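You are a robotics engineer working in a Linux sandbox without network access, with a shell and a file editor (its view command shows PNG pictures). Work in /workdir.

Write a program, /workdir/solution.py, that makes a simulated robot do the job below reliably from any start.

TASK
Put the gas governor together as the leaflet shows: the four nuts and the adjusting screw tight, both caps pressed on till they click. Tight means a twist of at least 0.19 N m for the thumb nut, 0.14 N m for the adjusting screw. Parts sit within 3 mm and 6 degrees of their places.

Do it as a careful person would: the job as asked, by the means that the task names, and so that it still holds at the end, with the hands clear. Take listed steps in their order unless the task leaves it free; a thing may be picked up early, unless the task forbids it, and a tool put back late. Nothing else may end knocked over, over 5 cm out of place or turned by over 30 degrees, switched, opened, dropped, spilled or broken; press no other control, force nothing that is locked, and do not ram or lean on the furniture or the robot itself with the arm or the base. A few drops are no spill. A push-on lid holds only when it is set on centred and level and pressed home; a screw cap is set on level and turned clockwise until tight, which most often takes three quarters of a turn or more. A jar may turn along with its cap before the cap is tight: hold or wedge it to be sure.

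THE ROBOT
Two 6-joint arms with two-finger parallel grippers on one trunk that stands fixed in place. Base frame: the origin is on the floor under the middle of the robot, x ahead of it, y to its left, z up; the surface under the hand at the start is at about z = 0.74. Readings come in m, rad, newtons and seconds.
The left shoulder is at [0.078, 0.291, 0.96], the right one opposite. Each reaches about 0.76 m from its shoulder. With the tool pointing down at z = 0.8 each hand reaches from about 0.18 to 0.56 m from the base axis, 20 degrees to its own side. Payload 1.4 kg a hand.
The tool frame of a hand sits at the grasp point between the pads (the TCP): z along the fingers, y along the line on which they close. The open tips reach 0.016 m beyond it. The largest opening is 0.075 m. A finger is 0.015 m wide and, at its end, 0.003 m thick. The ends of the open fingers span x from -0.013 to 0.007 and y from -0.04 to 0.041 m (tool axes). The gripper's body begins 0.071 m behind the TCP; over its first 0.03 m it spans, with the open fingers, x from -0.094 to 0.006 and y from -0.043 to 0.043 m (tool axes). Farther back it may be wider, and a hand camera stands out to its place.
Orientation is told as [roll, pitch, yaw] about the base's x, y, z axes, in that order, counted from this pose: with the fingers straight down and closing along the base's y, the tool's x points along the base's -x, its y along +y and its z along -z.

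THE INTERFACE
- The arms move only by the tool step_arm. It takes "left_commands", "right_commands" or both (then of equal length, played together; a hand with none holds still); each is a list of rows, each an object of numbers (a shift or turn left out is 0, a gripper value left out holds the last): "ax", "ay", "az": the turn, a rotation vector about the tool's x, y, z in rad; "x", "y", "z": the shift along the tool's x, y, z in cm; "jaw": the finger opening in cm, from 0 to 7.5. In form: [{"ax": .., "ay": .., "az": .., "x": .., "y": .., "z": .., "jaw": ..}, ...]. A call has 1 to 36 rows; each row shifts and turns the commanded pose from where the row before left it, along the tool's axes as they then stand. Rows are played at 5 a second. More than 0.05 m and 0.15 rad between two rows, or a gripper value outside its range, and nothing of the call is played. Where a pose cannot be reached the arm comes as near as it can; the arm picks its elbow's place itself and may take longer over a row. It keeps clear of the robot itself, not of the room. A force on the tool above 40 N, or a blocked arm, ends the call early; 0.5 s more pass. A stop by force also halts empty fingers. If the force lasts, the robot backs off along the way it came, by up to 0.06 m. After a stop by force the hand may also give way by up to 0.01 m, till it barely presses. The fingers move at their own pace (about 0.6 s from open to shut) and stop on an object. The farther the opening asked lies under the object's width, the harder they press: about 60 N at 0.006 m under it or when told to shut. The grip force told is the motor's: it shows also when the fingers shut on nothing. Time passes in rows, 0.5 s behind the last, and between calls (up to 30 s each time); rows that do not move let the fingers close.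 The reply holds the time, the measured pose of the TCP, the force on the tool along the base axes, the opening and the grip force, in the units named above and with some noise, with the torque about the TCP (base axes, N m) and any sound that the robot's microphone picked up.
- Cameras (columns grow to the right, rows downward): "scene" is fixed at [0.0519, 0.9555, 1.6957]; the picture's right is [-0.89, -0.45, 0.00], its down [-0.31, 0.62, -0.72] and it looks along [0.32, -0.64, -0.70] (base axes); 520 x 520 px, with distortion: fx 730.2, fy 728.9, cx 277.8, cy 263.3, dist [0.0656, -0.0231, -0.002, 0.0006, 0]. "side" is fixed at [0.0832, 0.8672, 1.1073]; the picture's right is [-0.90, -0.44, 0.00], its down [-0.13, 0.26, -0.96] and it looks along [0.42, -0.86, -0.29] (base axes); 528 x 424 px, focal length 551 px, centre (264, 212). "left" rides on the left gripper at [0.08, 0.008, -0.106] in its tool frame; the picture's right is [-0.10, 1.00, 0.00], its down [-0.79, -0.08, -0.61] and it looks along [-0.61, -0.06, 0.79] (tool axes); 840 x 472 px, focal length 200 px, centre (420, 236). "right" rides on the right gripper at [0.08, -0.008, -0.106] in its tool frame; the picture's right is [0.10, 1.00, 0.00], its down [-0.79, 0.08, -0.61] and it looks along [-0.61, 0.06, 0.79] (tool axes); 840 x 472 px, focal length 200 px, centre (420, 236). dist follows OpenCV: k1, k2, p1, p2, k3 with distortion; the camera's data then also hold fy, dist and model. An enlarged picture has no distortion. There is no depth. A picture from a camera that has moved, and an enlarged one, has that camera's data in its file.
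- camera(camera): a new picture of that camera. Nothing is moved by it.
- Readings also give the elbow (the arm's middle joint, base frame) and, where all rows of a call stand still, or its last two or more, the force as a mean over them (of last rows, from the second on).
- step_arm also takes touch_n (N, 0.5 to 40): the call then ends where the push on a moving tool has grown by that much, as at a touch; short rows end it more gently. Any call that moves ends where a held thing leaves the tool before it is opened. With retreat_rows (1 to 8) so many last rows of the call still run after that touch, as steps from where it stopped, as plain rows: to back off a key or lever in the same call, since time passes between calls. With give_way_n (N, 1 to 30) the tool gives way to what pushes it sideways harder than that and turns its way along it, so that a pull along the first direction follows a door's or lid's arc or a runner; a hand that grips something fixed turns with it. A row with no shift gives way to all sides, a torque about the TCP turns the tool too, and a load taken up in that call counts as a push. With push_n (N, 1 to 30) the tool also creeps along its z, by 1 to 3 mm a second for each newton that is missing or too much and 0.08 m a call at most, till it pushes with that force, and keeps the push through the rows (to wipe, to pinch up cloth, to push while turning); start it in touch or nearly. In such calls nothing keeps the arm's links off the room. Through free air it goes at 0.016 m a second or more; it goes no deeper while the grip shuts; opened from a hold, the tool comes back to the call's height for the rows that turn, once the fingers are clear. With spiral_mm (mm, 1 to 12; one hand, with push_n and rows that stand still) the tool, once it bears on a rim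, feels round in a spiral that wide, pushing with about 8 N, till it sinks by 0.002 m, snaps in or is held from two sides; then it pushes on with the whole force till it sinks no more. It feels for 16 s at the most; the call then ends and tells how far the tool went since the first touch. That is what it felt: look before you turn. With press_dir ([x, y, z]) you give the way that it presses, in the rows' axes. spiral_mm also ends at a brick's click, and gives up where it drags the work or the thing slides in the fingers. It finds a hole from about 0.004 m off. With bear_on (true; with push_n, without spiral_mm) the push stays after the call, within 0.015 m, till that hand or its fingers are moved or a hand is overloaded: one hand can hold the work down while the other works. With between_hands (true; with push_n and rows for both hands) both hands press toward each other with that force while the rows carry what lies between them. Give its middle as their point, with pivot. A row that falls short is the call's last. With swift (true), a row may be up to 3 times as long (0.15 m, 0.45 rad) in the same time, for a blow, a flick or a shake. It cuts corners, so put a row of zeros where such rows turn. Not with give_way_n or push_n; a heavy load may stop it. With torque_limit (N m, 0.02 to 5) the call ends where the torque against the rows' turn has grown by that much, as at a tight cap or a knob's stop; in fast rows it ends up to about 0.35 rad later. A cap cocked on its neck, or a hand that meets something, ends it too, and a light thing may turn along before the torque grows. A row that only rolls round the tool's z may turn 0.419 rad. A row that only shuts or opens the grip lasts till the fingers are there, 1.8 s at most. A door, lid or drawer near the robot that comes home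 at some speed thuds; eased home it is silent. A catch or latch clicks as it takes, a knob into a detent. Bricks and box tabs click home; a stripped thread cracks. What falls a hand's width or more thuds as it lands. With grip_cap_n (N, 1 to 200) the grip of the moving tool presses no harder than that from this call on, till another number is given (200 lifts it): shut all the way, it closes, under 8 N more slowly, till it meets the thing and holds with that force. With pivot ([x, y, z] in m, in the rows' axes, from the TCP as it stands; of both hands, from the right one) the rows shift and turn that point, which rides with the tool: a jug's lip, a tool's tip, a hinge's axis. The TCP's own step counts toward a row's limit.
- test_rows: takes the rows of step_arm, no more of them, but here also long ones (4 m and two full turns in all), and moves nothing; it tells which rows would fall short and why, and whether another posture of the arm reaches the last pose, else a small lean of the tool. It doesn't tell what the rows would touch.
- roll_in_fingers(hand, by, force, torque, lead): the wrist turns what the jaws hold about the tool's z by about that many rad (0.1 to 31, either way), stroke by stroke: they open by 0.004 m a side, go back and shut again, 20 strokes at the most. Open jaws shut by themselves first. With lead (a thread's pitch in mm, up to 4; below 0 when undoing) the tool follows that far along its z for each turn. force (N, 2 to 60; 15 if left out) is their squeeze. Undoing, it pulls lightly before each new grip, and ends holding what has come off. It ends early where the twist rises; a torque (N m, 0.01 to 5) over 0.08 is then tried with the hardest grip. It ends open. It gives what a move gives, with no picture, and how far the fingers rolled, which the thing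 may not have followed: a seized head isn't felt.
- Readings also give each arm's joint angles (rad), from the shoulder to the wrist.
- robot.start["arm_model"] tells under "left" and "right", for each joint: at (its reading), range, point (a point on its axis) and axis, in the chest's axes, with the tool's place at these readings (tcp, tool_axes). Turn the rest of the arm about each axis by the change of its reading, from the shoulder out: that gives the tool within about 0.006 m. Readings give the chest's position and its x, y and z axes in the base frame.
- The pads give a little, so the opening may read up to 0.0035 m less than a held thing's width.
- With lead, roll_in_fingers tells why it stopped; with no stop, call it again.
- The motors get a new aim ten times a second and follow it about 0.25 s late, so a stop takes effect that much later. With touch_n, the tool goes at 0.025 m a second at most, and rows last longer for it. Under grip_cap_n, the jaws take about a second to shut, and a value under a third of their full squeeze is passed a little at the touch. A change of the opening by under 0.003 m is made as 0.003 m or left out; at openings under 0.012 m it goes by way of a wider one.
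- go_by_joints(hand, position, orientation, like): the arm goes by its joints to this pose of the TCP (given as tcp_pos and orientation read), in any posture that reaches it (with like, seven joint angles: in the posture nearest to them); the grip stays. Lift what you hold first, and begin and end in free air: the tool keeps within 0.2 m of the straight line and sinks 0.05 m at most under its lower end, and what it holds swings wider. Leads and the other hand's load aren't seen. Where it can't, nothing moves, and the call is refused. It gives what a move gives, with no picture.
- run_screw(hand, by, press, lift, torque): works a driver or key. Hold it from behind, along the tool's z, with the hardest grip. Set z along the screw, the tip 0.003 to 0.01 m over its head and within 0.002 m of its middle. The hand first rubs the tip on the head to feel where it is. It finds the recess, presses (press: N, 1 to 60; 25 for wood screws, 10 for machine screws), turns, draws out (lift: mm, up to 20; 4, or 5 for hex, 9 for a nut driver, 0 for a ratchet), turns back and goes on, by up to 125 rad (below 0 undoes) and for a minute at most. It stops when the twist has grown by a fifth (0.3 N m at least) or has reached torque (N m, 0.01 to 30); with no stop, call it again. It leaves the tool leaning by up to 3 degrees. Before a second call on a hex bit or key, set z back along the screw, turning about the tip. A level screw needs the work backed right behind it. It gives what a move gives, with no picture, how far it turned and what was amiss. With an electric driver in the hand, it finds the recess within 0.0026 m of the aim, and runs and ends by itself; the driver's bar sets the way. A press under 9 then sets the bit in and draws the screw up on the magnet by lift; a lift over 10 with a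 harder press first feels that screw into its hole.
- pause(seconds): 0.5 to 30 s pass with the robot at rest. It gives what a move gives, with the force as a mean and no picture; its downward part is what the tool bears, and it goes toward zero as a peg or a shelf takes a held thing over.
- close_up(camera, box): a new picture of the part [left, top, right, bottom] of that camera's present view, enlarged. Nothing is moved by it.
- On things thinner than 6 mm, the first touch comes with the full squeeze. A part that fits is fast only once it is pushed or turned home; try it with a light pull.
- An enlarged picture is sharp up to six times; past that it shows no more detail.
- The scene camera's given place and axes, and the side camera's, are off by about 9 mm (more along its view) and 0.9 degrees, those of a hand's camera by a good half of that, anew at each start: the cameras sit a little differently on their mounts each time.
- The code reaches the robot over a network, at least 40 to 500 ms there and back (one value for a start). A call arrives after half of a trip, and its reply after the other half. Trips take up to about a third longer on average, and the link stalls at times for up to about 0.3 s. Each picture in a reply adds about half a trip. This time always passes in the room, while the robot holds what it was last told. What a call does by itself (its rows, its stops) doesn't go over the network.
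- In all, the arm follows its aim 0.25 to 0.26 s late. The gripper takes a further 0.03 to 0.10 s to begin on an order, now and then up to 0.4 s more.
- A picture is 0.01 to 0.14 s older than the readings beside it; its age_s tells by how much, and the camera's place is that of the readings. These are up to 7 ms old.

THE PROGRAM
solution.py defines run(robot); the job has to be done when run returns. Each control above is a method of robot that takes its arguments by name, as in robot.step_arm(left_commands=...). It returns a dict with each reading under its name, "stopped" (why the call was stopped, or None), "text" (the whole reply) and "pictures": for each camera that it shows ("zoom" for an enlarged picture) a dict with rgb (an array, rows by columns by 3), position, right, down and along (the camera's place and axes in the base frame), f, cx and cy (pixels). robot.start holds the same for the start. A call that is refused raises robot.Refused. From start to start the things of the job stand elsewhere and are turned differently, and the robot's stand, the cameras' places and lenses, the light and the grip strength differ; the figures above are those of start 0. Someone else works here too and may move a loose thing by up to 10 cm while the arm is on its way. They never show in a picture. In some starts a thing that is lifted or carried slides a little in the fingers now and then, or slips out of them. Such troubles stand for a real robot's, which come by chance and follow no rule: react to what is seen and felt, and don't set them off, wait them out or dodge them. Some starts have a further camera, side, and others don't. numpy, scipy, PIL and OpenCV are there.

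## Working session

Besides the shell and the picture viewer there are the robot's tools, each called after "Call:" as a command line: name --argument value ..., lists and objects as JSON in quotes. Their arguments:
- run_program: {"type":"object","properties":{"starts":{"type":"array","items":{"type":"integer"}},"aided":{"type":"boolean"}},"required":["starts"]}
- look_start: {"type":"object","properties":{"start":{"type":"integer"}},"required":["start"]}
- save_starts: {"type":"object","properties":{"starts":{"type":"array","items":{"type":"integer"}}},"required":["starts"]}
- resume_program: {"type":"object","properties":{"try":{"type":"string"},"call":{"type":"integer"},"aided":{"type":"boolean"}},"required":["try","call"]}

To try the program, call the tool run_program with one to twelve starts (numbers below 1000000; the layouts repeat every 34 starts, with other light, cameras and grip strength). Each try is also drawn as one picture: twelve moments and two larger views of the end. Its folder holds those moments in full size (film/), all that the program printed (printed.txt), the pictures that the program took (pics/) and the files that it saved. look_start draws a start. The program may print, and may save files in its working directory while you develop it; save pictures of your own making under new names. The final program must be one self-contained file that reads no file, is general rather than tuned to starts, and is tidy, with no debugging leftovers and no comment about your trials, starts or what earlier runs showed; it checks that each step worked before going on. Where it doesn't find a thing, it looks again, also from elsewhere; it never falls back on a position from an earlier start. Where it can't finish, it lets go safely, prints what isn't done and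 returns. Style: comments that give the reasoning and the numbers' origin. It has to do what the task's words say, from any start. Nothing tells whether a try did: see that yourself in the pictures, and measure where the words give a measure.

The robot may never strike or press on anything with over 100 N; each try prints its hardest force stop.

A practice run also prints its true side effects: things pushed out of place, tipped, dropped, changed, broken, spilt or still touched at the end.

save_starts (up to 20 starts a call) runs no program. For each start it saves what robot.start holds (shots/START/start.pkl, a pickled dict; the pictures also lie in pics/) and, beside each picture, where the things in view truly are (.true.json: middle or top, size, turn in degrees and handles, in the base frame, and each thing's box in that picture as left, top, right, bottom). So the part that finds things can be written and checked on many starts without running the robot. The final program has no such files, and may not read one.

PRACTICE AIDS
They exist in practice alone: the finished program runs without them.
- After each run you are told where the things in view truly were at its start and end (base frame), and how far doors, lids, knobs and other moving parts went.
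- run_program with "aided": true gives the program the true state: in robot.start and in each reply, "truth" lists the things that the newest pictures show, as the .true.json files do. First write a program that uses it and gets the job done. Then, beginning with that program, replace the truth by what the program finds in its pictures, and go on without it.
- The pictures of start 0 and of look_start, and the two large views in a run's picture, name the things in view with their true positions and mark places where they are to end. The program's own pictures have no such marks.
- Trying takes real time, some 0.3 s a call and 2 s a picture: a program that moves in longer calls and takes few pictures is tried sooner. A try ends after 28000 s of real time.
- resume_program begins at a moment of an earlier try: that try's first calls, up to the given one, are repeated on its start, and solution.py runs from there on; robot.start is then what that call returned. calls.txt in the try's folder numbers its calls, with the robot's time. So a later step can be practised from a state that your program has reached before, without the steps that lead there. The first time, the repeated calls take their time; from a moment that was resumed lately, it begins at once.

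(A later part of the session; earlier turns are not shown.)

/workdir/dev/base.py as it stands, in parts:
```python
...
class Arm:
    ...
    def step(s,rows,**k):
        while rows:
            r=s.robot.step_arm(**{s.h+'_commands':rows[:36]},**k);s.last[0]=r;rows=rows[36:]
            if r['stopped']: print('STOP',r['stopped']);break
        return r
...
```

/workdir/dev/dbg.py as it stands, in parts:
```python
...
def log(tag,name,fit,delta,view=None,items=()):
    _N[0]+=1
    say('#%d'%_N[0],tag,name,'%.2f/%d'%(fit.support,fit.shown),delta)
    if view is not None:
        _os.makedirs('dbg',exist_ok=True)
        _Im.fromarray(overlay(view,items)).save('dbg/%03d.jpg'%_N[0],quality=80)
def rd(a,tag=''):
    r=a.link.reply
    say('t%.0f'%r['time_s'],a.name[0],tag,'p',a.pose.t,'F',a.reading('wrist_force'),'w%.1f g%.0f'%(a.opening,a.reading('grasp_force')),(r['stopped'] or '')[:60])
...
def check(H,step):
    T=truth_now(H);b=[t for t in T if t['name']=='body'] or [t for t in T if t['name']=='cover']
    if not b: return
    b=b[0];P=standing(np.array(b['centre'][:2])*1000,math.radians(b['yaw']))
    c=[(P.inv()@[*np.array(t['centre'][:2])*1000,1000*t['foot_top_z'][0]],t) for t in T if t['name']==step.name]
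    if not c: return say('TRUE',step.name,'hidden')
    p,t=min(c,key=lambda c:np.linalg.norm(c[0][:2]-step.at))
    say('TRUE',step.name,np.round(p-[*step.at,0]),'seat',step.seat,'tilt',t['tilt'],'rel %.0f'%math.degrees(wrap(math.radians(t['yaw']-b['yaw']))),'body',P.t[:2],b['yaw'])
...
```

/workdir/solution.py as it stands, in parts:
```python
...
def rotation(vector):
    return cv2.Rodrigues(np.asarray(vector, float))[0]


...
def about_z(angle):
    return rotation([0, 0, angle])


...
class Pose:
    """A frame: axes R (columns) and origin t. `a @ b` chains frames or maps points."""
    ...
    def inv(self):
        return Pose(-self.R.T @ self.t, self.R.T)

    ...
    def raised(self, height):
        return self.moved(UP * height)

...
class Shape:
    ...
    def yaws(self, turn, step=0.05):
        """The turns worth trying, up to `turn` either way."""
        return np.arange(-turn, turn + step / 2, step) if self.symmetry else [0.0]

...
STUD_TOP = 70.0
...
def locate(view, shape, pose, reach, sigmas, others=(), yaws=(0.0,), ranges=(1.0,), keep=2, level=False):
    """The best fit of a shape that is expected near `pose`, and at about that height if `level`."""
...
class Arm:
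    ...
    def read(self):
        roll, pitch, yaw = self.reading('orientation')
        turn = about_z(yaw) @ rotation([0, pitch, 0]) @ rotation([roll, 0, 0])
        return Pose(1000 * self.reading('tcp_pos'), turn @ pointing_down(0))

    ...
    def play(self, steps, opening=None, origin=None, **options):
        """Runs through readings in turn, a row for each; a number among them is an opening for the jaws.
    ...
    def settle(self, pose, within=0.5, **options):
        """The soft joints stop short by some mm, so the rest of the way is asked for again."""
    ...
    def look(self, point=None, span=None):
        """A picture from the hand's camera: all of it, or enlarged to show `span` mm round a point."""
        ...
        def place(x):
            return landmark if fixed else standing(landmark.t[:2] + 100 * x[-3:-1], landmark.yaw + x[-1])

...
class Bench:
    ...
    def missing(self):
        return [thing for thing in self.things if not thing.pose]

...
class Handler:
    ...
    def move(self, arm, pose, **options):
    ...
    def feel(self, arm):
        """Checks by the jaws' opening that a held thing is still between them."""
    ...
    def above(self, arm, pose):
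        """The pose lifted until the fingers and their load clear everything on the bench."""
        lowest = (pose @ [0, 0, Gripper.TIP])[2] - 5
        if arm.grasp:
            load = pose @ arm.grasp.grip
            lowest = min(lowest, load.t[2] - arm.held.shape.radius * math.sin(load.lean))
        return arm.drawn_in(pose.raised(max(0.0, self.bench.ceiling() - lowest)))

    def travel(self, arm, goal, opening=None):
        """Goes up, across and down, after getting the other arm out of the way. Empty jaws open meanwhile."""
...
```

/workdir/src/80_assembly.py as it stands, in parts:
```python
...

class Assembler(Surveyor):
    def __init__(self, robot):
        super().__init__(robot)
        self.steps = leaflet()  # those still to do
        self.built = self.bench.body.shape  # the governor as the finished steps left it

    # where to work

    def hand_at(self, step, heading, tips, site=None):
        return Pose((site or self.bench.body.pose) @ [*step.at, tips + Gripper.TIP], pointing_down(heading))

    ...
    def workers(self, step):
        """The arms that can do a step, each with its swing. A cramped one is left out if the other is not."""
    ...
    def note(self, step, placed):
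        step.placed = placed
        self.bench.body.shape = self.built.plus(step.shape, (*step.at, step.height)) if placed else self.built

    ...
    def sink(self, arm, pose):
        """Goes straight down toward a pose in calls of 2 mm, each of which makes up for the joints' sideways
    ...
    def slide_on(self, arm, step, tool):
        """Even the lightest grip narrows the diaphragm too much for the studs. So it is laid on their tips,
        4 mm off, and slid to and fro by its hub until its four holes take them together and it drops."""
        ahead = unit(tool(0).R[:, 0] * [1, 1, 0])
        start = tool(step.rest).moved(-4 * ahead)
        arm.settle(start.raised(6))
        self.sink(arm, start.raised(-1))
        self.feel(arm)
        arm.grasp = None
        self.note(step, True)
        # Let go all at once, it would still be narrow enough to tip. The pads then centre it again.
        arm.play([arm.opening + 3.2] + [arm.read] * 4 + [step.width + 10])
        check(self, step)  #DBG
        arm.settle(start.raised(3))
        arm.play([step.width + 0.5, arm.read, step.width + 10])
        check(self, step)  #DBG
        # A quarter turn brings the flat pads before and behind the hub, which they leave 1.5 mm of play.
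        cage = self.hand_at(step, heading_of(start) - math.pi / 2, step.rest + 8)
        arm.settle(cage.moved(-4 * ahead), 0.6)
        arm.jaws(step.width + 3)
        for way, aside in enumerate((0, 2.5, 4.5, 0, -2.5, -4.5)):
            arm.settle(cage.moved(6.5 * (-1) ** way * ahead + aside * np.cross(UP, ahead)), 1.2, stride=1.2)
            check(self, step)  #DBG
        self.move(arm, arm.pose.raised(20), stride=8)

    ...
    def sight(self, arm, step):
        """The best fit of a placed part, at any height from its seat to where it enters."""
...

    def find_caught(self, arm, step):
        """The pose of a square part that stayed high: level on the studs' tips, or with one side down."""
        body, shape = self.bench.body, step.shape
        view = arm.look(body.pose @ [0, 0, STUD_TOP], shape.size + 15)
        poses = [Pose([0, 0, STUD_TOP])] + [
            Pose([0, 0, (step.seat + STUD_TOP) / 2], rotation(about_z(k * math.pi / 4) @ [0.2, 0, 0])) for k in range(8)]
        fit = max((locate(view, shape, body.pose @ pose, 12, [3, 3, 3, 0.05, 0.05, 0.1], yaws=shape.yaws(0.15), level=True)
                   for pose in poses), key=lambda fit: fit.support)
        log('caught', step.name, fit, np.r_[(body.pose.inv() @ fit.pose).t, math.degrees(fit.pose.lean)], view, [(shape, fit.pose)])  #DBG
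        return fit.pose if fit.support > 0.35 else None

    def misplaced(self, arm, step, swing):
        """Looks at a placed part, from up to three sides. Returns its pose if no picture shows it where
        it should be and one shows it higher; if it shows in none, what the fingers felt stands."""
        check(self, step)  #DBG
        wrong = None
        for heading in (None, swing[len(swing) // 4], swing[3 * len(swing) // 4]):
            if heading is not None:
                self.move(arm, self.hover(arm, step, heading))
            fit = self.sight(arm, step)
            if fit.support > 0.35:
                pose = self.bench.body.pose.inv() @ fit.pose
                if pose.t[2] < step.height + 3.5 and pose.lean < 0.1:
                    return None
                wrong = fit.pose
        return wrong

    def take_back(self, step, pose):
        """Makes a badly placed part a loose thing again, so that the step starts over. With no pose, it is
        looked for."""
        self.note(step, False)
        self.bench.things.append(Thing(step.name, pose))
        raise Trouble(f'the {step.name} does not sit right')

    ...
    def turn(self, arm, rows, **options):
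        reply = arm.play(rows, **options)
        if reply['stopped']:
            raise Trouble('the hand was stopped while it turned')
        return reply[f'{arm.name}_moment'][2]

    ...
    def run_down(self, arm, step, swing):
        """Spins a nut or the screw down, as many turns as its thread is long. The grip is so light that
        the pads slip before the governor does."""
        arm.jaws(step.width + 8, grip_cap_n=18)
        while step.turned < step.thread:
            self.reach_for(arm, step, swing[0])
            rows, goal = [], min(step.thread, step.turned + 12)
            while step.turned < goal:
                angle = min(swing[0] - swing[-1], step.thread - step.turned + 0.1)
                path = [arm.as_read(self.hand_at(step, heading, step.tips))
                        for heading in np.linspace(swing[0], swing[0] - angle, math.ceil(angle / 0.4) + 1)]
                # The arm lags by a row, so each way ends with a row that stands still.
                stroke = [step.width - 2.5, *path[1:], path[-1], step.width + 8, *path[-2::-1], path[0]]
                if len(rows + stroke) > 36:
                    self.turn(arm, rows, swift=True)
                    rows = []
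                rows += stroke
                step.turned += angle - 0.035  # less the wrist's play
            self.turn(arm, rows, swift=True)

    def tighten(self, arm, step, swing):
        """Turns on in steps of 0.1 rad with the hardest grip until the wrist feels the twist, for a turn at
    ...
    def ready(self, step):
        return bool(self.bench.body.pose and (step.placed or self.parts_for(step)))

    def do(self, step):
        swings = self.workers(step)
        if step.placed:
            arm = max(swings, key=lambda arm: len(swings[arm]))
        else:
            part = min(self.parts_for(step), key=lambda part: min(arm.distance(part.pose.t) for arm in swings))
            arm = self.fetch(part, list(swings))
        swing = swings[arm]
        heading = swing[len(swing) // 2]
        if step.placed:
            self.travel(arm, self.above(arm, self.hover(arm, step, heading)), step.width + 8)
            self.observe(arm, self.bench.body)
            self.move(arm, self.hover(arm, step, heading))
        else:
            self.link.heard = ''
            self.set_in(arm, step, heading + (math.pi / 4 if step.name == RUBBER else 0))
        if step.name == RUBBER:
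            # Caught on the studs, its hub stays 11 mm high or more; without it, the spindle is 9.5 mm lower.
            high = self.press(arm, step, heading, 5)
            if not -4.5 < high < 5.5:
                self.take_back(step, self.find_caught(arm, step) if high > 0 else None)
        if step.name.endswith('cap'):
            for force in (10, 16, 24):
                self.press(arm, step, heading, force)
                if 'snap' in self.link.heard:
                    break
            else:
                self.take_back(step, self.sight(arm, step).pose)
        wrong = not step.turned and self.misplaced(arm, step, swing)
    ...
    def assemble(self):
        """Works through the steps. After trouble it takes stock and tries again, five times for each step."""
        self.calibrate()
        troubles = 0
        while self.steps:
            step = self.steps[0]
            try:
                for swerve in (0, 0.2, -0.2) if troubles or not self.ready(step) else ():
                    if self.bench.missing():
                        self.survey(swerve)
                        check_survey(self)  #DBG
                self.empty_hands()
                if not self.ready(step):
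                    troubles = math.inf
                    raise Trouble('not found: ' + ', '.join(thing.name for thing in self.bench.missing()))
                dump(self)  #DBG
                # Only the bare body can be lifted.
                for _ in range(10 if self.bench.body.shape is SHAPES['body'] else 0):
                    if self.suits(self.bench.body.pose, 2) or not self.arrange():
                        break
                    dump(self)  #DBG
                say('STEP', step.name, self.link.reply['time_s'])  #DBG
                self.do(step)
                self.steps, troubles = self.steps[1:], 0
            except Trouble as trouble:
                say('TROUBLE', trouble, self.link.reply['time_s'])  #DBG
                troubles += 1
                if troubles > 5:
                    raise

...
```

```bash
cd /workdir && cat src/70_survey* dev/dbg.py dev/main.py dev/e14.py dev/build.py dev/resume.py tools/sum.sh tools/dia.py
```

```text
# ---------------------------------------------------------------- finding the things

# Survey poses: the TCP's distance from the arm's base, its height, the tool's tilt, and bearings
# (outward is positive). The near ring sees the bench's front edge, the far one stays above the leaflet.
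SCAN = [(280, 965, 0.0, (0.5, -0.15, -0.8)), (445, 1030, 0.35, (-0.75, -0.2, 0.35))]
# Calibration views of the body: the camera's distance from the arm's base, bearing, height and twist.
# They differ in every joint, so that the joints' errors can be told apart.
SIGHTS = [(210, 0, 1040, 0), (290, 0.35, 1000, 0.8), (290, -0.3, 990, -0.8), (230, -0.7, 1000, 0.8),
          (300, -0.7, 1010, -0.8), (280, -0.4, 980, 0), (330, 0.1, 1020, 0.3)]
FREE = [40, 40, 40, 0.1, 0.1, 0.1]  # sigmas of a fit that leaves the whole pose open
QUARTERS = [Pose(R=about_z(k * math.pi / 2)) for k in range(4)]


def quarter_scores(view, shape, pose):
    """The body's block looks alike after each quarter turn. The ports' edges tell two of the four
    from the others, and the colour of the brass nipple (or its red cap) tells those two apart."""
    nipple = [[NIPPLE[0] + 2 * math.cos(a), 2 * math.sin(a), z] for a in range(6) for z in (47, 50, 53)]
    tones = view.tones
    warmth = tones[..., 1] - mat_tone(tones)[1]
    scores = []
    for turned in (pose @ quarter for quarter in QUARTERS):
        pixels = view.project(turned @ nipple)
        u, v = pixels[view.within(pixels)].astype(int).T
        shown = len(u) and view.unhidden(turned @ [[*NIPPLE, NIPPLE_TOP + 8]], [(shape, turned)] + view.blockers)[0]
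        scores.append(refine(view, shape, turned, FREE).support + 0.2 * (warmth[v, u].mean() if shown else 0.1))
    return np.array(scores)


class Surveyor(Handler):
    def scan(self, swerve=0.0):
        """Takes each arm through the survey poses, and yields its views."""
        for arm in sorted(self.arms, key=lambda arm: arm is not self.active):
            for distance, height, tilt, bearings in SCAN:
                for bearing in arm.side * (np.array(bearings) + swerve):
                    place = arm.base + distance * np.array([math.cos(bearing), math.sin(bearing)])
                    self.travel(arm, Pose([*place, height], pointing_down(bearing, tilt)), 75)
                    yield arm.look()

    def overviews(self):
        """The fixed camera sees the whole bench unless an arm is in its way; then the hands look round."""
        for swerve in (0, 0.25):
            for arm in self.arms:
                self.park(arm)
            picture = self.link.robot.camera(camera='scene')['pictures']['scene']
            yield View(picture, camera_of(picture))
            yield from self.scan(swerve)

    def spot_body(self, view):
        """Tries the body's outline all over the bench, in tiles small enough to keep its perspective."""
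        half = 0.1 * (view.camera.t[2] - TABLE) + 15
        spots = np.mgrid[190 + half:740:2 * half, half - 600:600:2 * half].reshape(2, -1).T
        fits = [locate(view, self.bench.body.shape, standing(spot), half + 5, [30, 30, 5, 0.01, 0.01, 0.1],
                       yaws=np.radians(np.arange(0, 180, 7.5)), keep=1, level=True)
                for spot in spots if view.within(view.project(standing(spot).t), -30)
                and np.linalg.norm(spot - view.camera.t[:2]) < 1.8 * (view.camera.t[2] - TABLE)]
        return max([fit for fit in fits if fit.shown > 200], key=lambda fit: fit.support, default=Fit(None, 0, 0))

    def calibrate_arm(self, arm, fixed):
        """Looks at the body from all round, and fits the arm's error to that. The first arm also settles
        where the body stands; for the second one that is `fixed`. Returns scores for its quarter turns."""
        body, sightings, scores = self.bench.body, {}, np.zeros(4)
        arm.error = 0 * arm.error
        for sight in SIGHTS * 2:  # one that fails is tried again when the others have narrowed the search
            distance, bearing, height, twist = sight
            place = arm.base + distance * np.array([math.cos(bearing), arm.side * math.sin(bearing)])
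            middle = body.pose @ [0, 0, 30]
            pose = arm.drawn_in(arm.aimed(np.array([*place, height]), middle, twist))
            if sight in sightings or arm.margin(pose) < 0:
                continue
            self.travel(arm, pose, 75)
            doubt = (1.2, 0.8, 0.4)[min(len(sightings), 2)]
            view = arm.look(middle, 75 + 55 * doubt)
            fit = Fit(None, 0.0, 0)
            for roll in (0, 0.07, -0.07):  # the picture may also be turned about the line of sight
                start = Pose(middle, rotation(roll * unit(middle - view.camera.t))) @ body.pose.moved(-middle)
                near = locate(view, body.shape, start, 70 * doubt, FREE, yaws=body.shape.yaws(0.2 * doubt),
                              ranges=1 + np.arange(-5, 6) * 0.03 * doubt, keep=3)
                fit = max(fit, refine(view, body.shape, near.pose, FREE, reach=3), key=lambda fit: fit.support)
                if fit.support > 0.62:
                    break
            log('calibrate', arm.name, fit, fit.pose.t - body.pose.t)  #DBG
            if fit.support > 0.5:
                before = arm.error
                sighting = arm.read, view.camera.inv() @ fit.pose
                pose, misfit = arm.calibrate([*sightings.values(), sighting], body.pose, fixed)
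                if misfit.max() > 6:  # in units of the joints' play
                    arm.error = before
                    say('misfit', misfit)  #DBG
                    continue
                body.pose, sightings[sight] = pose, sighting
                scores += quarter_scores(view, body.shape, fit.pose)
        if len(sightings) < 5:
            raise Lost(body)
        return scores

    def calibrate(self):
        """The readings are some degrees off; the body, being large and angular, shows by how much."""
        body = self.bench.body
        for arm in self.arms:
            self.park(arm)
            arm.calibrate_mount()
        for view in self.overviews():
            fit = self.spot_body(view)
            log('spot', 'body', fit, fit.pose and fit.pose.t)  #DBG
            # Other things on the bench match up to a third of the body's outline.
            for _ in range(2 if fit.support > 0.38 else 0):
                body.pose = standing(fit.pose.t, fit.pose.yaw)
                near, far = sorted(self.arms, key=lambda arm: arm.distance(body.pose.t))
                try:
                    scores = self.calibrate_arm(near, False) + self.calibrate_arm(far, True)
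                except Lost:
                    picture = self.link.robot.camera(camera='scene')['pictures']['scene']
                    fit = self.spot_body(View(picture, camera_of(picture)))
                    continue
                say('quarters', scores)  #DBG
                body.pose = body.pose @ QUARTERS[scores.argmax()]
                return
        raise Trouble('the body was not found')

    def face(self, spot, radius):
        """An arm whose camera has a near, steep and free view of a spot."""
        arm = self.active
        if arm:
            camera = arm.camera(arm.read, arm.error)
            around = spot + [[x, y, z] for x in (-radius, radius) for y in (-radius, radius) for z in (0, radius)]
            seen = camera.inv() @ around
            if (np.linalg.norm(spot[:2] - camera.t[:2]) < 190 and camera.t[2] < TABLE + 280
                    and np.all(abs(seen[:, :2]) < seen[:, 2:] * [1.3, 1.1]) and np.all(seen[:, 1] < -0.13 * seen[:, 2])):
                return arm
        arm = min(self.arms, key=lambda arm: arm.distance(spot))
        place = spot + 95 * unit([*(arm.base - spot[:2]), 0]) + (self.bench.ceiling() - TABLE + 168) * UP
        place[0] = max(place[0], BEAM + 60)
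        pose = arm.drawn_in(arm.aimed(place, spot))
        self.travel(arm, arm.drawn_in(arm.aimed(pose @ arm.mount.t, spot)), 75)
        return arm

    def examine(self, spot, things, radius):
        """Tells which of these things, if any, stands at a spot. If it was missing, its pose is noted."""
        arm = self.face(spot, radius)
        view = arm.look(spot + 0.4 * radius * UP, 1.4 * radius + 15)
        others = [(other.shape, other.pose) for other in self.bench.others()]
        found = []
        for thing in {thing.name: thing for thing in sorted(things, key=lambda thing: not thing.pose)}.values():
            shape = thing.shape
            found.append((thing, locate(view, shape, standing(spot), 0.4 * radius + 10,
                                        [8, 8, 2.5, 0.008, 0.008, shape.yaw_doubt], others,
                                        yaws=shape.yaws(min(shape.symmetry, math.pi) / 2, 0.08),
                                        ranges=(0.96, 0.98, 1, 1.02, 1.04), level=True)))
        thing, fit = max(found, key=lambda item: item[1].support)
        log('examine', thing.name, fit, np.r_[fit.pose.t, sorted([item[1].support for item in found])[-2:]], view, [(thing.shape, fit.pose)])  #DBG
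        if fit.support > 0.45 and not thing.pose:
            turn = quarter_scores(view, thing.shape, fit.pose).argmax() if thing is self.bench.body else 0
            thing.pose = standing(fit.pose.t, fit.pose.yaw) @ QUARTERS[turn]

    def survey(self, swerve=0.0):
        """Maps the bench, forgets things that have left their places, and looks for all that are missing."""
        plan = Plan(list(self.scan(swerve)))
        for thing in self.bench.vacated(plan):
            thing.pose = None
        for large, disc, least, radius in ((True, 90, 4000, 75), (False, 30, 50, 25)):
            things = [thing for thing in self.bench.things if (thing.shape.radius > 40) == large]
            spots = [spot for spot in plan.islands(self.bench.others(), disc, least)
                     if spot[0] > BEAM and min(arm.distance(spot) for arm in self.arms) < 730]
            # Across the bench from the hand that is out; the next workplace begins at y = 570.
            for spot in sorted(spots, key=lambda spot: (abs(spot[1]) > 570, -spot[1] * self.active.side)):
                if not all(thing.pose for thing in things):
                    self.examine(spot, things, radius)
        self.bench.chart(plan, np.array([arm.base for arm in self.arms]))
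import pickle as _pk, time as _time, os as _os, traceback as _tb
from PIL import Image as _Im
np.set_printoptions(precision=2,suppress=True,linewidth=170,floatmode='fixed')
NAMES={'governor body':'body','governor cover':'cover'}
def overlay(view,items):
    im=view.rgb.copy()
    for shape,pose,*others in items:
        pts,_=view.visible_edges(shape,pose,others[0] if others else ())
        for u,w in view.project(pose@pts):
            if abs(u)<3000 and abs(w)<3000: cv2.circle(im,(int(round(u*8)),int(round(w*8))),9,(255,0,255),-1,cv2.LINE_AA,3)
    return im
_N=[0];_LOG=[None];_T={};_H=[None]
def say(*a):
    if _LOG[0] is None: _LOG[0]=open('log.txt','w',buffering=1)
    print(*a,file=_LOG[0])
def log(tag,name,fit,delta,view=None,items=()):
    _N[0]+=1
    say('#%d'%_N[0],tag,name,'%.2f/%d'%(fit.support,fit.shown),delta)
    if view is not None:
        _os.makedirs('dbg',exist_ok=True)
        _Im.fromarray(overlay(view,items)).save('dbg/%03d.jpg'%_N[0],quality=80)
def rd(a,tag=''):
    r=a.link.reply
    say('t%.0f'%r['time_s'],a.name[0],tag,'p',a.pose.t,'F',a.reading('wrist_force'),'w%.1f g%.0f'%(a.opening,a.reading('grasp_force')),(r['stopped'] or '')[:60])
_call=Link.call
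def _logged(self,control,**a):
    r=_call(self,control,**a)
    for l in r['text'].split('\n'):
        if not l.startswith(('time_s','left','right','chest','stopped')) and l.strip() and 'mean' not in l: say('  >> t%.0f'%r['time_s'],l[:200])
    if r['stopped'] and 'changed by as much' not in r['stopped']: say('  STOP t%.0f'%r['time_s'],r['stopped'][:200])
    return r
Link.call=_logged
def truth_now(H):
    if 'truth' not in H.link.robot.start: return []
    T=H.link.robot.camera(camera=(H.active or H.arms[0]).name)['truth']
    return [dict(t,name=NAMES.get(t['name'],t['name'])) for t in T]
def check(H,step):
    T=truth_now(H);b=[t for t in T if t['name']=='body'] or [t for t in T if t['name']=='cover']
    if not b: return
    b=b[0];P=standing(np.array(b['centre'][:2])*1000,math.radians(b['yaw']))
    c=[(P.inv()@[*np.array(t['centre'][:2])*1000,1000*t['foot_top_z'][0]],t) for t in T if t['name']==step.name]
    if not c: return say('TRUE',step.name,'hidden')
    p,t=min(c,key=lambda c:np.linalg.norm(c[0][:2]-step.at))
    say('TRUE',step.name,np.round(p-[*step.at,0]),'seat',step.seat,'tilt',t['tilt'],'rel %.0f'%math.degrees(wrap(math.radians(t['yaw']-b['yaw']))),'body',P.t[:2],b['yaw'])
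def check_survey(H):
    say('surveyed',H.link.reply['time_s'],[(t.name,t.pose and np.round(t.pose.t[:2]).tolist()) for t in H.bench.things])
def dump(H):
    link=H.link;_os.makedirs('state',exist_ok=True)
    st=dict(arms=[(a.mount.t,a.mount.R,a.error,a.lens) for a in H.arms],things=[(t.name,t.pose and (t.pose.t,t.pose.R)) for t in H.bench.things],
        maps=(H.bench.on_mat.astype('f2'),H.bench.unblocked.astype('f2')),active=H.active and H.active.name,steps=[(s.placed,s.turned) for s in H.steps],t=link.reply['time_s'])
    _pk.dump(st,open('state/%04d.pkl'%link.reply['time_s'],'wb'))
def restore(robot):
    import zlib,base64
    D=_pk.loads(zlib.decompress(base64.b64decode(STATE)))
    H=Assembler.__new__(Assembler);H.link=Link(robot);H.bench=Bench();H.reserved=[];H.arms=[]
    for name,(t,R,e,lens) in zip(('left','right'),D['arms']):
        a=Arm.__new__(Arm);a.link,a.name,a.side=H.link,name,1 if name=='left' else -1
        a.base=np.array([60.,300.*a.side]);a.mount=Pose(t,R);a.error=np.array(e);a.lens=lens;a.grasp=None;H.arms.append(a)
    H.active={'left':H.arms[0],'right':H.arms[1],None:None}[D['active']]
    H.bench.things=[Thing(n,p and Pose(*p)) for n,p in D['things']];b=H.bench.body=[t for t in H.bench.things if t.name=='body'][0]
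    H.bench.on_mat,H.bench.unblocked=[cv2.resize(m.astype('f4')*2,None,fx=3,fy=3)[1:,1:][:430,:760] for m in D['maps']]
    S=leaflet();k=len(S)-len(D['steps']);H.steps=S[k:]
    for s in S[:k]: b.shape=b.shape.plus(SHAPES[s.name],(*s.at,s.seat))
    H.built=b.shape
    for s,(p,t) in zip(H.steps,D['steps']): s.placed,s.turned=p,t
    H.note(H.steps[0],H.steps[0].placed)
    H.calibrate=lambda:None;H.link.call('pause',seconds=.5)
    return H
def run(robot):
    t0=_time.time();H=Assembler(robot)
    try: H.assemble();say('DONE',H.link.reply['time_s'],'real',round(_time.time()-t0))
    except Exception as e:
        say('FAILED',repr(e),H.link.reply['time_s'],'real',round(_time.time()-t0));say(_tb.format_exc()[-900:])
    H.leave()
def run(robot):
    H=Assembler(robot);H.steps=H.steps;body=H.bench.body
    do0=H.do;obs0=H.observe;ERR=[None]
    def obs(arm,thing,reach=20.0):
        r=obs0(arm,thing,reach)
        if thing is body and ERR[0] is not None and arm.held:
            side=unit(arm.pose.R[:,1]*[1,1,0]);body.pose=Pose(body.pose.t+side*ERR[0][0],about_z(math.radians(ERR[0][1]))@body.pose.R)
        return r
    H.observe=obs
    class Done(Exception): pass
    def do(step):
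        if step.name=='filter ring' and not step.placed:
            sw=H.workers(step);arm=H.fetch(H.parts_for(step)[0],list(sw));swing=sw[arm]
            rel0,note0=H.release,H.note
            H.release=lambda arm,g:H.move(arm,arm.pose.raised(30),stride=6);H.note=lambda *a:None
            try:
                for f in (): say('TRIAL ring',f);H.set_in(arm,step,swing[int(len(swing)*f)])
            finally: H.release,H.note=rel0,note0
            say('TRIAL ring .5');H.set_in(arm,step,swing[len(swing)//2])
        if step.name=='diaphragm':
            while TR:
                ERR[0]=TR.pop(0);say('TRIAL diaphragm',ERR[0])
                do0(step)
                H.built=B[0];H.note(step,False)
                th=Thing('diaphragm',body.pose.raised(46));H.bench.things.append(th)
                H.pick(H.grasps(th,[H.active],TILTS[:1],[])[0]);H.empty_hands()
            raise Done
        do0(step);B[0]=H.built
    B=[None];TR=[(0,0),(2,0),(-2,0),(3,0),(-2.5,-1),(1,2)]
    H.do=do
    try: H.assemble()
    except Done: say('DONE')
    except Exception as e: say('FAILED',repr(e));say(_tb.format_exc()[-900:])
"""python3 dev/build.py [exp.py ...]: joins src/*.py (and experiments) into solution.py; with no experiment the #DBG lines go"""
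import glob,sys
txt=''.join(open(f).read() for f in sorted(glob.glob('/workdir/src/[0-9]*.py')))
clean=''.join(l for l in txt.splitlines(True) if not l.rstrip().endswith('#DBG'))
open('/workdir/dev/sol.py','w').write(clean)
for f in sys.argv[1:]: txt+='\n'+open(f).read()
open('/workdir/solution.py','w').write(txt if sys.argv[1:] else clean)
"""python3 dev/resume.py RUN TIME : writes dev/_state.py from the dump at that time, prints the call number"""
import sys,re,pickle,zlib,base64,glob,numpy as np
run,t=sys.argv[1],int(sys.argv[2])
f=min(glob.glob(f'/workdir/runs/{run}/state/*.pkl'),key=lambda f:abs(int(f[-8:-4])-t))
D=pickle.load(open(f,'rb'));D['maps']=[np.clip(m[::3,::3]/2,-120,120).astype('i1') for m in D['maps']]
calls=[l.split() for l in open(f'/workdir/runs/{run}/calls.txt') if re.match(r'\s*\d+ ',l)]
print([' '.join(c) for c in calls if abs(float(c[1])-D['t'])<1.2],D['t'],len(D['steps']))
open('/workdir/dev/_state.py','w').write('STATE=%r\n'%base64.b64encode(zlib.compress(pickle.dumps(D))))
#!/bin/bash
# usage: sum.sh RUN [pattern]
for d in runs/$1_start*; do echo "== $d"; grep -E "${2:-^(TROUBLE|FAILED|DONE|  STOP|spiral|twists)}" $d/log.txt | cut -c1-${3:-150}; done
import sys,re,glob
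for f in sorted(glob.glob(f'/workdir/runs/{sys.argv[1]}_start*/log.txt')):
  out='== '+f.split('/')[-2]
  for l in open(f):
    if l.startswith('TRIAL'): out+='\n'+l.strip()[6:]+':'
    elif l.startswith('ends'): out+=' '+re.sub(r'\s+',' ',l[l.index('['):].strip())
    elif l.startswith('TRUE diaph'):
        m=re.match(r'TRUE diaphragm \[(.*?)\].*tilt (\S+) rel (\S+)',l);v=[round(float(x)) for x in m.group(1).split()]
        out+=' (%d,%d,%d%s r%d)'%(*v,' T'+m.group(2) if m.group(2)!='0' else '',(int(m.group(3))+45)%90-45) if v[2]!=46 or m.group(2)!='0' else ' ok'
    elif l.startswith(('pressed','TROUBLE','FAILED','DONE','  STOP')) or 'caught' in l: out+=' |'+l.strip()[:70].replace('pressed diaphragm 5','p')
  print(out)
```

```bash
cd /workdir && python3 tools/dia.py 039 | cut -c1-330; ls runs | tail -30
```

```text
== 039_start1
ring .5: [-0.84 0.75 14.44] [0 0] [ 0.76 -1.16 -1.51] [0.80 0.00] |TROUBLE the valve spindle is not where it was 317.9 [-0.28 -0.29 -1.74] [0 0]
diaphragm (0, 0): (4,1,70 r0) (4,1,70 r0) ok ok ok ok ok ok |p -0.6 ok
diaphragm (2, 0): (4,3,70 r0) (4,3,70 r0) (-2,4,70 r1) (4,2,70 r2) (-2,1,64 T4 r1) (-4,1,46 T15 r0) (-4,1,46 T15 r0) (-4,1,46 T15 r0) |p 13.7 |#75 caught diaphragm 0.66/332 [-0.95 -2.94 58.86 14.87] |TROUBLE the diaphragm does not sit right 720.9
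diaphragm (-2, 0): (3,-3,70 r0) (3,-2,70 r0) ok ok ok ok ok ok |p 1.1 ok
diaphragm (3, 0): (7,7,46 T18 r2) (7,8,46 T18 r2) (5,8,45 T18 r2) (5,9,46 T18 r2) (2,11,46 T18 r4) (2,11,46 T18 r4) (2,11,46 T18 r4) (2,11,46 T18 r4) |p 16.0 |#100 caught diaphragm 0.35/343 [ 2.88  9.57 59.40 15.81] |TROUBLE the diaphragm does not sit right 1025.9 |TROUBLE not found: diaphragm 1195.6 |FAILED Trouble('not found: 
== 039_start13
ring .5: [-0.64 -0.38 -2.09] [0 0] [ 0.66 -0.37 -1.38] [0 0]
diaphragm (0, 0): (6,2,70 r0) (6,2,70 r0) ok ok ok ok ok ok |p 0.3 ok
diaphragm (2, 0): (-1,3,70 r0) (-1,3,70 r0) ok ok ok ok ok ok |p -0.3 ok
diaphragm (-2, 0): (3,4,70 r0) (3,4,70 r0) (3,-3,70 r-2) (2,3,70 r-2) (0,-2,46 T11 r0) (0,-2,46 T11 r0) (0,-2,46 T11 r0) (0,-2,46 T11 r0) |p -0.1 ok
diaphragm (3, 0): (0,3,46 T15 r0) (0,3,46 T15 r0) (0,3,46 T15 r0) (0,3,46 T15 r0) (0,3,46 T15 r0) (0,3,46 T15 r0) (0,3,46 T15 r0) (0,3,46 T15 r0) |p 12.7 |#99 caught diaphragm 0.61/319 [ 1.87  1.27 59.09 13.88] |TROUBLE the diaphragm does not sit right 1034.3
diaphragm (-2.5, -1): |STOP t1063 stopped in row 2 (left hand): the held thing left the tool; |TROUBLE the diaphragm is not in the fingers 1064.1 |TROUBLE not found: diaphragm 1235.4 |FAILED Trouble('not found: diaphragm')
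== 039_start3
ring .5: [ 0.61 -0.65 -2.06] [0 0] [ 0.70 -0.70 -0.41] [0 0]
diaphragm (0, 0): (3,5,70 r0) (3,5,70 r0) (2,-5,70 r0) (4,5,70 r1) (3,-6,70 r2) (2,2,68 T2 r1) ok ok |p -0.5 ok
diaphragm (2, 0): ok ok ok ok ok ok ok ok |p -0.6 ok
diaphragm (-2, 0): (9,5,46 T18 r0) (9,5,46 T18 r0) (9,4,46 T18 r0) (9,4,46 T18 r0) (9,4,46 T18 r0) (9,4,46 T18 r0) (9,4,46 T18 r0) (9,4,46 T18 r0) |p 14.8 |#91 caught diaphragm 0.78/308 [ 7.17  2.28 61.22 18.31] |TROUBLE the diaphragm does not sit right 837.8
diaphragm (3, 0): (4,4,70 r0) (5,4,70 r0) (-4,4,70 r-1) (4,3,70 r0) (-4,2,70 r0) (5,3,70 r-1) (-3,4,70 r0) (6,5,70 r0) |p 22.5 |#103 caught diaphragm 0.65/305 [ 8.78  0.07 70.16  0.42] |TROUBLE the diaphragm does not sit right 997.5
diaphragm (-2.5, -1): (1,3,70 r-1) (1,3,70 r-1) ok ok ok ok ok ok |p -0.1 ok
diaphragm (1, 2): (3,3,70 r2) (4,2,70 r2) ok ok ok ok ok ok |p 0.6 ok |DONE
== 039_start4
ring .5: [ 0.12 0.13 14.47] [0 0] [-0.48 0.03 13.96] [0.80 0.00] [ 0.62 0.23 14.46] [0.25 0.76] [-0.39 0.42 14.46] [-0.65 0.47] [ 0.22 0.13 13.56] [-0.65 -0.47] [-0.28 -0.87 13.86] [ 0.25 -0.76] [-0.21 -0.11 -2.64] [0 0] [ 0.30 0.44 -1.44] [0 0]
diaphragm (0, 0): (0,4,70 r0) (1,4,70 r0) ok ok ok ok ok ok |p 0.6 ok
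diaphragm (2, 0): (-3,-2,70 r0) (-3,-2,70 r0) (3,-2,70 r2) (-2,-1,52 T12 r1) (-1,-1,46 T10 r0) (-1,-1,46 T10 r0) (-1,-1,46 T10 r0) (-1,-1,46 T10 r0) |p -0.7 ok
diaphragm (-2, 0): (-3,2,70 r0) (-3,2,70 r0) ok ok ok ok ok ok |p -0.4 ok
diaphragm (3, 0): (-4,-3,70 r0) (-4,-3,70 r0) (4,-3,70 r1) (-4,-2,70 r2) ok ok ok ok |p -0.2 ok
diaphragm (-2.5, -1): (-3,3,70 r-1) (-3,3,70 r-1) (2,1,68 T1 r0) ok ok ok ok ok |p -0.2 ok
diaphragm (1, 2): (1,4,70 r2) (1,4,70 r2) ok ok ok ok ok ok |p -0.2 ok |DONE
028_start7
029_start10
029_start12
029_start14
029_start17
029_start3
029_start7
030_start14
031_start14
032_start14
033_start14
034_start14
035_start14
036_start7
037_start0
037_start10
037_start12
037_start14
037_start15
037_start17
037_start3
037_start5
038_start0
038_start3
038_start4
038_start5
039_start1
039_start13
039_start3
039_start4
```

```bash
cd /workdir && cp -r src /tmp/src_039 && python3 - <<'EOF'
import re
p='src/80_assembly.py';s=open(p).read()
a=s.index("    def find_caught(self");b=s.index("    def misplaced(self")
s=s[:a]+'''    def sight_caught(self, arm, step):
        """The best fit of a square part that stayed high: level on the studs' tips, or with one side down."""
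        body, shape = self.bench.body, step.shape
        view = arm.look(body.pose @ [0, 0, STUD_TOP], shape.size + 15)
        poses = [Pose([0, 0, STUD_TOP])] + [
            Pose([0, 0, (step.seat + STUD_TOP) / 2], rotation(about_z(k * math.pi / 4) @ [0.27, 0, 0]))
            for k in range(8)]
        fit = max((locate(view, shape, body.pose @ pose, 15, [4, 4, 3, 0.05, 0.05, 0.1], yaws=shape.yaws(0.15),
                          level=True) for pose in poses), key=lambda fit: fit.support)
        log('caught', step.name, fit, np.r_[(body.pose.inv() @ fit.pose).t, math.degrees(fit.pose.lean)], view, [(shape, fit.pose)])  #DBG
        return fit

    def seated(self, step, pose):
        pose = self.bench.body.pose.inv() @ pose
        return pose.t[2] < step.height + 3.5 and pose.lean < 0.1

    def search_governor(self, step):
        """Looks from three sides for a missing part that may be caught on the governor, or even in its place."""
        arm, swing = max(self.workers(step).items(), key=lambda worker: len(worker[1]))
        fits = []
        for heading in sides(swing):
            hover = self.hand_at(step, heading, step.entry + step.shape.height + 14)
            self.travel(arm, self.above(arm, hover), 75)
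            fits += [self.sight(arm, step)] + ([self.sight_caught(arm, step)] if step.shape.symmetry else [])
            if max(fit.support for fit in fits) > 0.55:
                break
        fit = max(fits, key=lambda fit: fit.support)
        if fit.support > 0.38:
            part = next(thing for thing in self.bench.missing() if thing.name == step.name)
            part.pose = fit.pose
            if self.seated(step, fit.pose):
                self.bench.things.remove(part)
                self.note(step, True)

'''+s[b:]
s=s.replace('''        for heading in (None, swing[len(swing) // 4], swing[3 * len(swing) // 4]):
            if heading is not None:
                self.move(arm, self.hover(arm, step, heading))
            fit = self.sight(arm, step)
            if fit.support > 0.35:
                pose = self.bench.body.pose.inv() @ fit.pose
                if pose.t[2] < step.height + 3.5 and pose.lean < 0.1:
                    return None
''','''        for heading in [None] + sides(swing)[1:]:
            if heading is not None:
                self.move(arm, self.hover(arm, step, heading))
            fit = self.sight(arm, step)
            if fit.support > 0.35:
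                if self.seated(step, fit.pose):
                    return None
''')
s=s.replace('''class Assembler(Surveyor):''','''def sides(swing):
    """The middle of a run of headings, and one to either side."""
    return [swing[k * len(swing) // 4] for k in (2, 1, 3)]


class Assembler(Surveyor):''')
s=s.replace("        heading = swing[len(swing) // 2]\n","        heading = sides(swing)[0]\n")
s=s.replace("self.take_back(step, self.find_caught(arm, step) if high > 0 else None)","self.take_back(step, None)")
s=s.replace('''                for swerve in (0, 0.2, -0.2) if troubles or not self.ready(step) else ():
                    if self.bench.missing():
''','''                for swerve in (0, 0.2, -0.2) if troubles or not self.ready(step) else ():
                    if self.bench.body.pose and not self.ready(step) and troubles:
                        self.search_governor(step)
                    if self.bench.missing():
''')
s=s.replace('''        arm.settle(start.raised(6))
        self.sink(arm, start.raised(-1))
        self.feel(arm)
''','''        arm.settle(start.raised(4))
        self.feel(arm)
        rd(arm, 'hover')  #DBG
        arm.play([0] + [arm.read] * 4, grip_cap_n=1)
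        rd(arm, 'eased')  #DBG
        self.sink(arm, start.raised(-1))
        rd(arm, 'sunk')  #DBG
''')
s=s.replace('''        # Let go all at once, it would still be narrow enough to tip. The pads then centre it again.
        arm.play([arm.opening + 3.2] + [arm.read] * 4 + [step.width + 10])
        check(self, step)  #DBG
        arm.settle(start.raised(3))
        arm.play([step.width + 0.5, arm.read, step.width + 10])
        check(self, step)  #DBG
''','''        # Let go all at once, it would still be narrow enough to tip.
        arm.play([arm.opening + 3.2] + [arm.read] * 4 + [step.width + 10], grip_cap_n=10)
        check(self, step)  #DBG
''')
s=s.replace('''            rows, goal = [], min(step.thread, step.turned + 12)
            while step.turned < goal:
                angle = min(swing[0] - swing[-1], step.thread - step.turned + 0.1)
''','''            rows, turned = [], step.turned
            while turned < min(step.thread, start + 12):
                angle = min(swing[0] - swing[-1], step.thread - turned + 0.1)
''').replace("            rows, turned = [], step.turned\n","            rows, start, turned = [], step.turned, step.turned\n")
s=s.replace('''                    self.turn(arm, rows, swift=True)
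                    rows = []
                rows += stroke
                step.turned += angle - 0.035  # less the wrist's play
            self.turn(arm, rows, swift=True)
''','''                    self.turn(arm, rows, swift=True)
                    rows, step.turned = [], turned
                rows += stroke
                turned += angle - 0.035  # less the wrist's play
            self.turn(arm, rows, swift=True)
            step.turned = turned
''')
open(p,'w').write(s)
EOF
sed -i 's/TR=\[.*/TR=[(0,0),(3,0),(-3,0),(2,0),(-2,1),(0,0)]/' dev/e14.py
python3 dev/build.py dev/dbg.py dev/e14.py && python3 -c "import ast;ast.parse(open('solution.py').read())" && grep -h "shut" runs/03[89]_start*/log.txt | grep -E "w2[1-6]" | awk '{print $(NF-1),$NF}' | sort | uniq -c | tr '\n' ';'
```

```text
      1 w22.1 g1;      1 w22.1 g16;      1 w22.2 g15;      1 w22.2 g17;      2 w22.2 g19;      1 w22.2 g2;      1 w22.2 g4;      1 w22.4 g17;      1 w22.5 g0;      1 w22.6 g17;      1 w22.9 g1;      1 w23.4 g5;      1 w23.7 g2;      1 w23.7 g4;      1 w24.1 g0;      2 w24.1 g3;      1 w24.2 g1;      1 w24.2 g3;      1 w24.3 g1;      1 w24.7 g1;      1 w24.8 g1;      1 w24.8 g4;      1 w25.7 g2;      2 w25.8 g2;      1 w25.8 g21;      4 w25.9 g2;      8 w26.0 g2;      2 w26.1 g1;      1 w26.2 g2;      3 w26.3 g1;      6 w26.3 g2;      2 w26.3 g3;      1 w26.3 g6;      1 w26.3 g7;      1 w26.4 g1;     10 w26.4 g2;      1 w26.4 g6;      1 w26.4 g8;      2 w26.5 g3;      2 w26.5 g7;      3 w26.5 g8;      2 w26.6 g3;      1 w26.6 g5;      1 w26.6 g7;      1 w26.6 g8;
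```

Call:
run_program --starts '[1,13,3,14]' --aided true

```text
start 1: the program ran to its end; ended at 1276 s after 932 calls; force stops 0; side effects: none; picture: runs/040_start1/film.png
truly, at the start (base frame, m): governor body middle [0.393, 0.178, 0.775], turned 1.0 degrees; filter ring middle [0.526, 0.104, 0.756], turned 89.0 degrees; valve spindle middle [0.354, 0.289, 0.762], turned 125.0 degrees; diaphragm middle [0.517, 0.475, 0.75], turned 162.0 degrees; spring middle [0.399, 0.414, 0.759], turned -131.0 degrees; spring button middle [0.325, 0.46, 0.747], turned 71.0 degrees; governor cover middle [0.559, -0.095, 0.775], turned -9.0 degrees; thumb nut middle [0.523, 0.174, 0.746], turned -158.0 degrees; thumb nut middle [0.431, 0.035, 0.746], turned -108.0 degrees; thumb nut middle [0.635, 0.248, 0.746], turned -136.0 degrees; thumb nut middle [0.495, 0.024, 0.746], turned 76.0 degrees; adjusting screw middle [0.332, -0.098, 0.752], turned 24.0 degrees; dust cap middle [0.657, 0.117, 0.753], turned -80.0 degrees; test point cap middle [0.488, 0.344, 0.749], turned 53.0 degrees
truly, at the end (base frame, m): governor body middle [0.393, 0.178, 0.775], turned 1.0 degrees; filter ring middle [0.392, 0.178, 0.768], turned -167.0 degrees; valve spindle middle [0.393, 0.178, 0.774], turned 104.0 degrees; diaphragm middle [0.411, 0.55, 0.75], turned -48.0 degrees; spring middle [0.399, 0.414, 0.759], turned -131.0 degrees; spring button middle [0.325, 0.46, 0.747], turned 71.0 degrees; governor cover middle [0.559, -0.095, 0.775], turned -9.0 degrees; thumb nut middle [0.523, 0.174, 0.746], turned -158.0 degrees; thumb nut middle [0.431, 0.035, 0.746], turned -108.0 degrees; thumb nut middle [0.635, 0.248, 0.746], turned -136.0 degrees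; thumb nut middle [0.495, 0.024, 0.746], turned 76.0 degrees; adjusting screw middle [0.332, -0.098, 0.752], turned 24.0 degrees; dust cap middle [0.657, 0.117, 0.753], turned -80.0 degrees; test point cap middle [0.488, 0.344, 0.749], turned 53.0 degrees; swirl disc middle [0.495, 0.82, 0.791], turned -90.0 degrees; swirl disc rest middle [0.495, 0.82, 0.745], turned -90.0 degrees

start 13: the program ran to its end; ended at 1102 s after 738 calls; force stops 0; side effects: none; picture: runs/040_start13/film.png
truly, at the start (base frame, m): governor body middle [0.478, 0.166, 0.775], turned -88.0 degrees; filter ring middle [0.519, 0.513, 0.756], turned -24.0 degrees; valve spindle middle [0.37, 0.118, 0.762], turned 70.0 degrees; diaphragm middle [0.511, 0.352, 0.75], turned 106.0 degrees; spring middle [0.376, 0.395, 0.759], turned -82.0 degrees; spring button middle [0.283, 0.371, 0.747], turned 105.0 degrees; governor cover middle [0.543, -0.047, 0.775], turned 145.0 degrees; thumb nut middle [0.353, -0.008, 0.746], turned 119.0 degrees; thumb nut middle [0.292, 0.29, 0.746], turned 25.0 degrees; thumb nut middle [0.287, -0.157, 0.746], turned -101.0 degrees; thumb nut middle [0.266, 0.026, 0.746], turned -104.0 degrees; adjusting screw middle [0.623, 0.154, 0.752], turned -80.0 degrees; dust cap middle [0.552, -0.172, 0.753], turned 116.0 degrees; test point cap middle [0.425, 0.295, 0.749], turned 168.0 degrees
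truly, at the end (base frame, m): governor body middle [0.433, 0.196, 0.775], turned -15.0 degrees; filter ring middle [0.432, 0.196, 0.768], turned 44.0 degrees; valve spindle middle [0.433, 0.197, 0.774], turned 89.0 degrees; diaphragm middle [0.438, 0.199, 0.82], turned -105.0 degrees; spring middle [0.376, 0.395, 0.759], turned -82.0 degrees; spring button middle [0.283, 0.371, 0.747], turned 105.0 degrees; governor cover middle [0.543, -0.047, 0.775], turned 145.0 degrees; thumb nut middle [0.353, -0.008, 0.746], turned 119.0 degrees; thumb nut middle [0.292, 0.29, 0.746], turned 25.0 degrees; thumb nut middle [0.287, -0.157, 0.746], turned -101.0 degrees; thumb nut middle [0.266, 0.026, 0.746], turned -104.0 degrees; adjusting screw middle [0.623, 0.154, 0.752], turned -80.0 degrees; dust cap middle [0.552, -0.172, 0.753], turned 116.0 degrees; test point cap middle [0.425, 0.295, 0.749], turned 168.0 degrees; governor leaflet middle [0.764, 0.273, 0.873], turned -87.0 degrees

start 3: the program ran to its end; ended at 1327 s after 968 calls; force stops 0; side effects: none; picture: runs/040_start3/film.png
truly, at the start (base frame, m): governor body middle [0.286, 0.168, 0.775], turned -34.0 degrees; filter ring middle [0.269, 0.288, 0.756], turned -76.0 degrees; valve spindle middle [0.391, 0.477, 0.762], turned -64.0 degrees; diaphragm middle [0.535, 0.479, 0.75], turned -93.0 degrees; spring middle [0.409, 0.367, 0.759], turned 169.0 degrees; spring button middle [0.241, 0.422, 0.747], turned 63.0 degrees; governor cover middle [0.477, 0.014, 0.775], turned -76.0 degrees; thumb nut middle [0.348, -0.048, 0.746], turned -141.0 degrees; thumb nut middle [0.252, 0.028, 0.746], turned -143.0 degrees; thumb nut middle [0.385, 0.019, 0.746], turned 170.0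 degrees; thumb nut middle [0.516, 0.191, 0.746], turned 91.0 degrees; adjusting screw middle [0.288, -0.164, 0.752], turned -101.0 degrees; dust cap middle [0.461, -0.099, 0.753], turned -160.0 degrees; test point cap middle [0.465, 0.348, 0.749], turned 155.0 degrees; governor leaflet middle [0.697, 0.181, 0.873], turned -88.0 degrees
truly, at the end (base frame, m): governor body middle [0.34, 0.171, 0.775], turned -24.0 degrees; filter ring middle [0.34, 0.172, 0.768], turned -34.0 degrees; valve spindle middle [0.34, 0.171, 0.774], turned -118.0 degrees; diaphragm middle [0.351, 0.487, 0.75], turned -146.0 degrees; spring middle [0.409, 0.367, 0.759], turned 169.0 degrees; spring button middle [0.241, 0.422, 0.747], turned 63.0 degrees; governor cover middle [0.477, 0.014, 0.775], turned -76.0 degrees; thumb nut middle [0.348, -0.048, 0.746], turned -141.0 degrees; thumb nut middle [0.252, 0.028, 0.746], turned -143.0 degrees; thumb nut middle [0.385, 0.019, 0.746], turned 170.0 degrees; thumb nut middle [0.516, 0.191, 0.746], turned 91.0 degrees; adjusting screw middle [0.288, -0.164, 0.752], turned -101.0 degrees; dust cap middle [0.461, -0.099, 0.753], turned -160.0 degrees; test point cap middle [0.465, 0.348, 0.749], turned 155.0 degrees; swirl disc middle [0.395, 0.82, 0.791], turned -90.0 degrees; swirl disc rest middle [0.395, 0.82, 0.745], turned -90.0 degrees

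start 14: the program ran to its end; ended at 872 s after 694 calls; force stops 0; side effects: none; picture: runs/040_start14/film.png
truly, at the start (base frame, m): governor body middle [0.602, 0.126, 0.775], turned -39.0 degrees; filter ring middle [0.383, 0.338, 0.756], turned -31.0 degrees; valve spindle middle [0.499, 0.297, 0.762], turned 8.0 degrees; diaphragm middle [0.42, -0.057, 0.75], turned 17.0 degrees; spring middle [0.438, 0.185, 0.759], turned -165.0 degrees; spring button middle [0.532, -0.018, 0.747], turned -67.0 degrees; governor cover middle [0.575, -0.167, 0.775], turned -67.0 degrees; thumb nut middle [0.718, -0.31, 0.746], turned 104.0 degrees; thumb nut middle [0.442, 0.038, 0.746], turned 16.0 degrees; thumb nut middle [0.443, -0.292, 0.746], turned 98.0 degrees; thumb nut middle [0.661, -0.057, 0.746], turned 104.0 degrees; adjusting screw middle [0.382, -0.248, 0.752], turned -111.0 degrees; dust cap middle [0.555, -0.333, 0.753], turned -40.0 degrees; test point cap middle [0.341, 0.098, 0.749], turned 78.0 degrees; swirl disc middle [0.545, 0.62, 0.791], turned -90.0 degrees; swirl disc rest middle [0.545, 0.62, 0.745], turned -90.0 degrees
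truly, at the end (base frame, m): governor body middle [0.395, 0.459, 0.775], turned 26.0 degrees; filter ring middle [0.394, 0.459, 0.768], turned -15.0 degrees; valve spindle middle [0.394, 0.459, 0.774], turned 62.0 degrees; diaphragm middle [0.404, 0.46, 0.82], turned -155.0 degrees; spring middle [0.438, 0.185, 0.759], turned -165.0 degrees; spring button middle [0.532, -0.018, 0.747], turned -67.0 degrees; governor cover middle [0.575, -0.167, 0.775], turned -67.0 degrees; thumb nut middle [0.718, -0.31, 0.746], turned 104.0 degrees; thumb nut middle [0.442, 0.038, 0.746], turned 16.0 degrees; thumb nut middle [0.443, -0.292, 0.746], turned 98.0 degrees; thumb nut middle [0.661, -0.057, 0.746], turned 104.0 degrees; adjusting screw middle [0.382, -0.248, 0.752], turned -111.0 degrees; dust cap middle [0.555, -0.333, 0.753], turned -40.0 degrees; test point cap middle [0.341, 0.098, 0.749], turned 78.0 degrees; swirl disc middle [0.545, 0.62, 0.791], turned -90.0 degrees; swirl disc rest middle [0.545, 0.62, 0.745], turned -90.0 degrees
```

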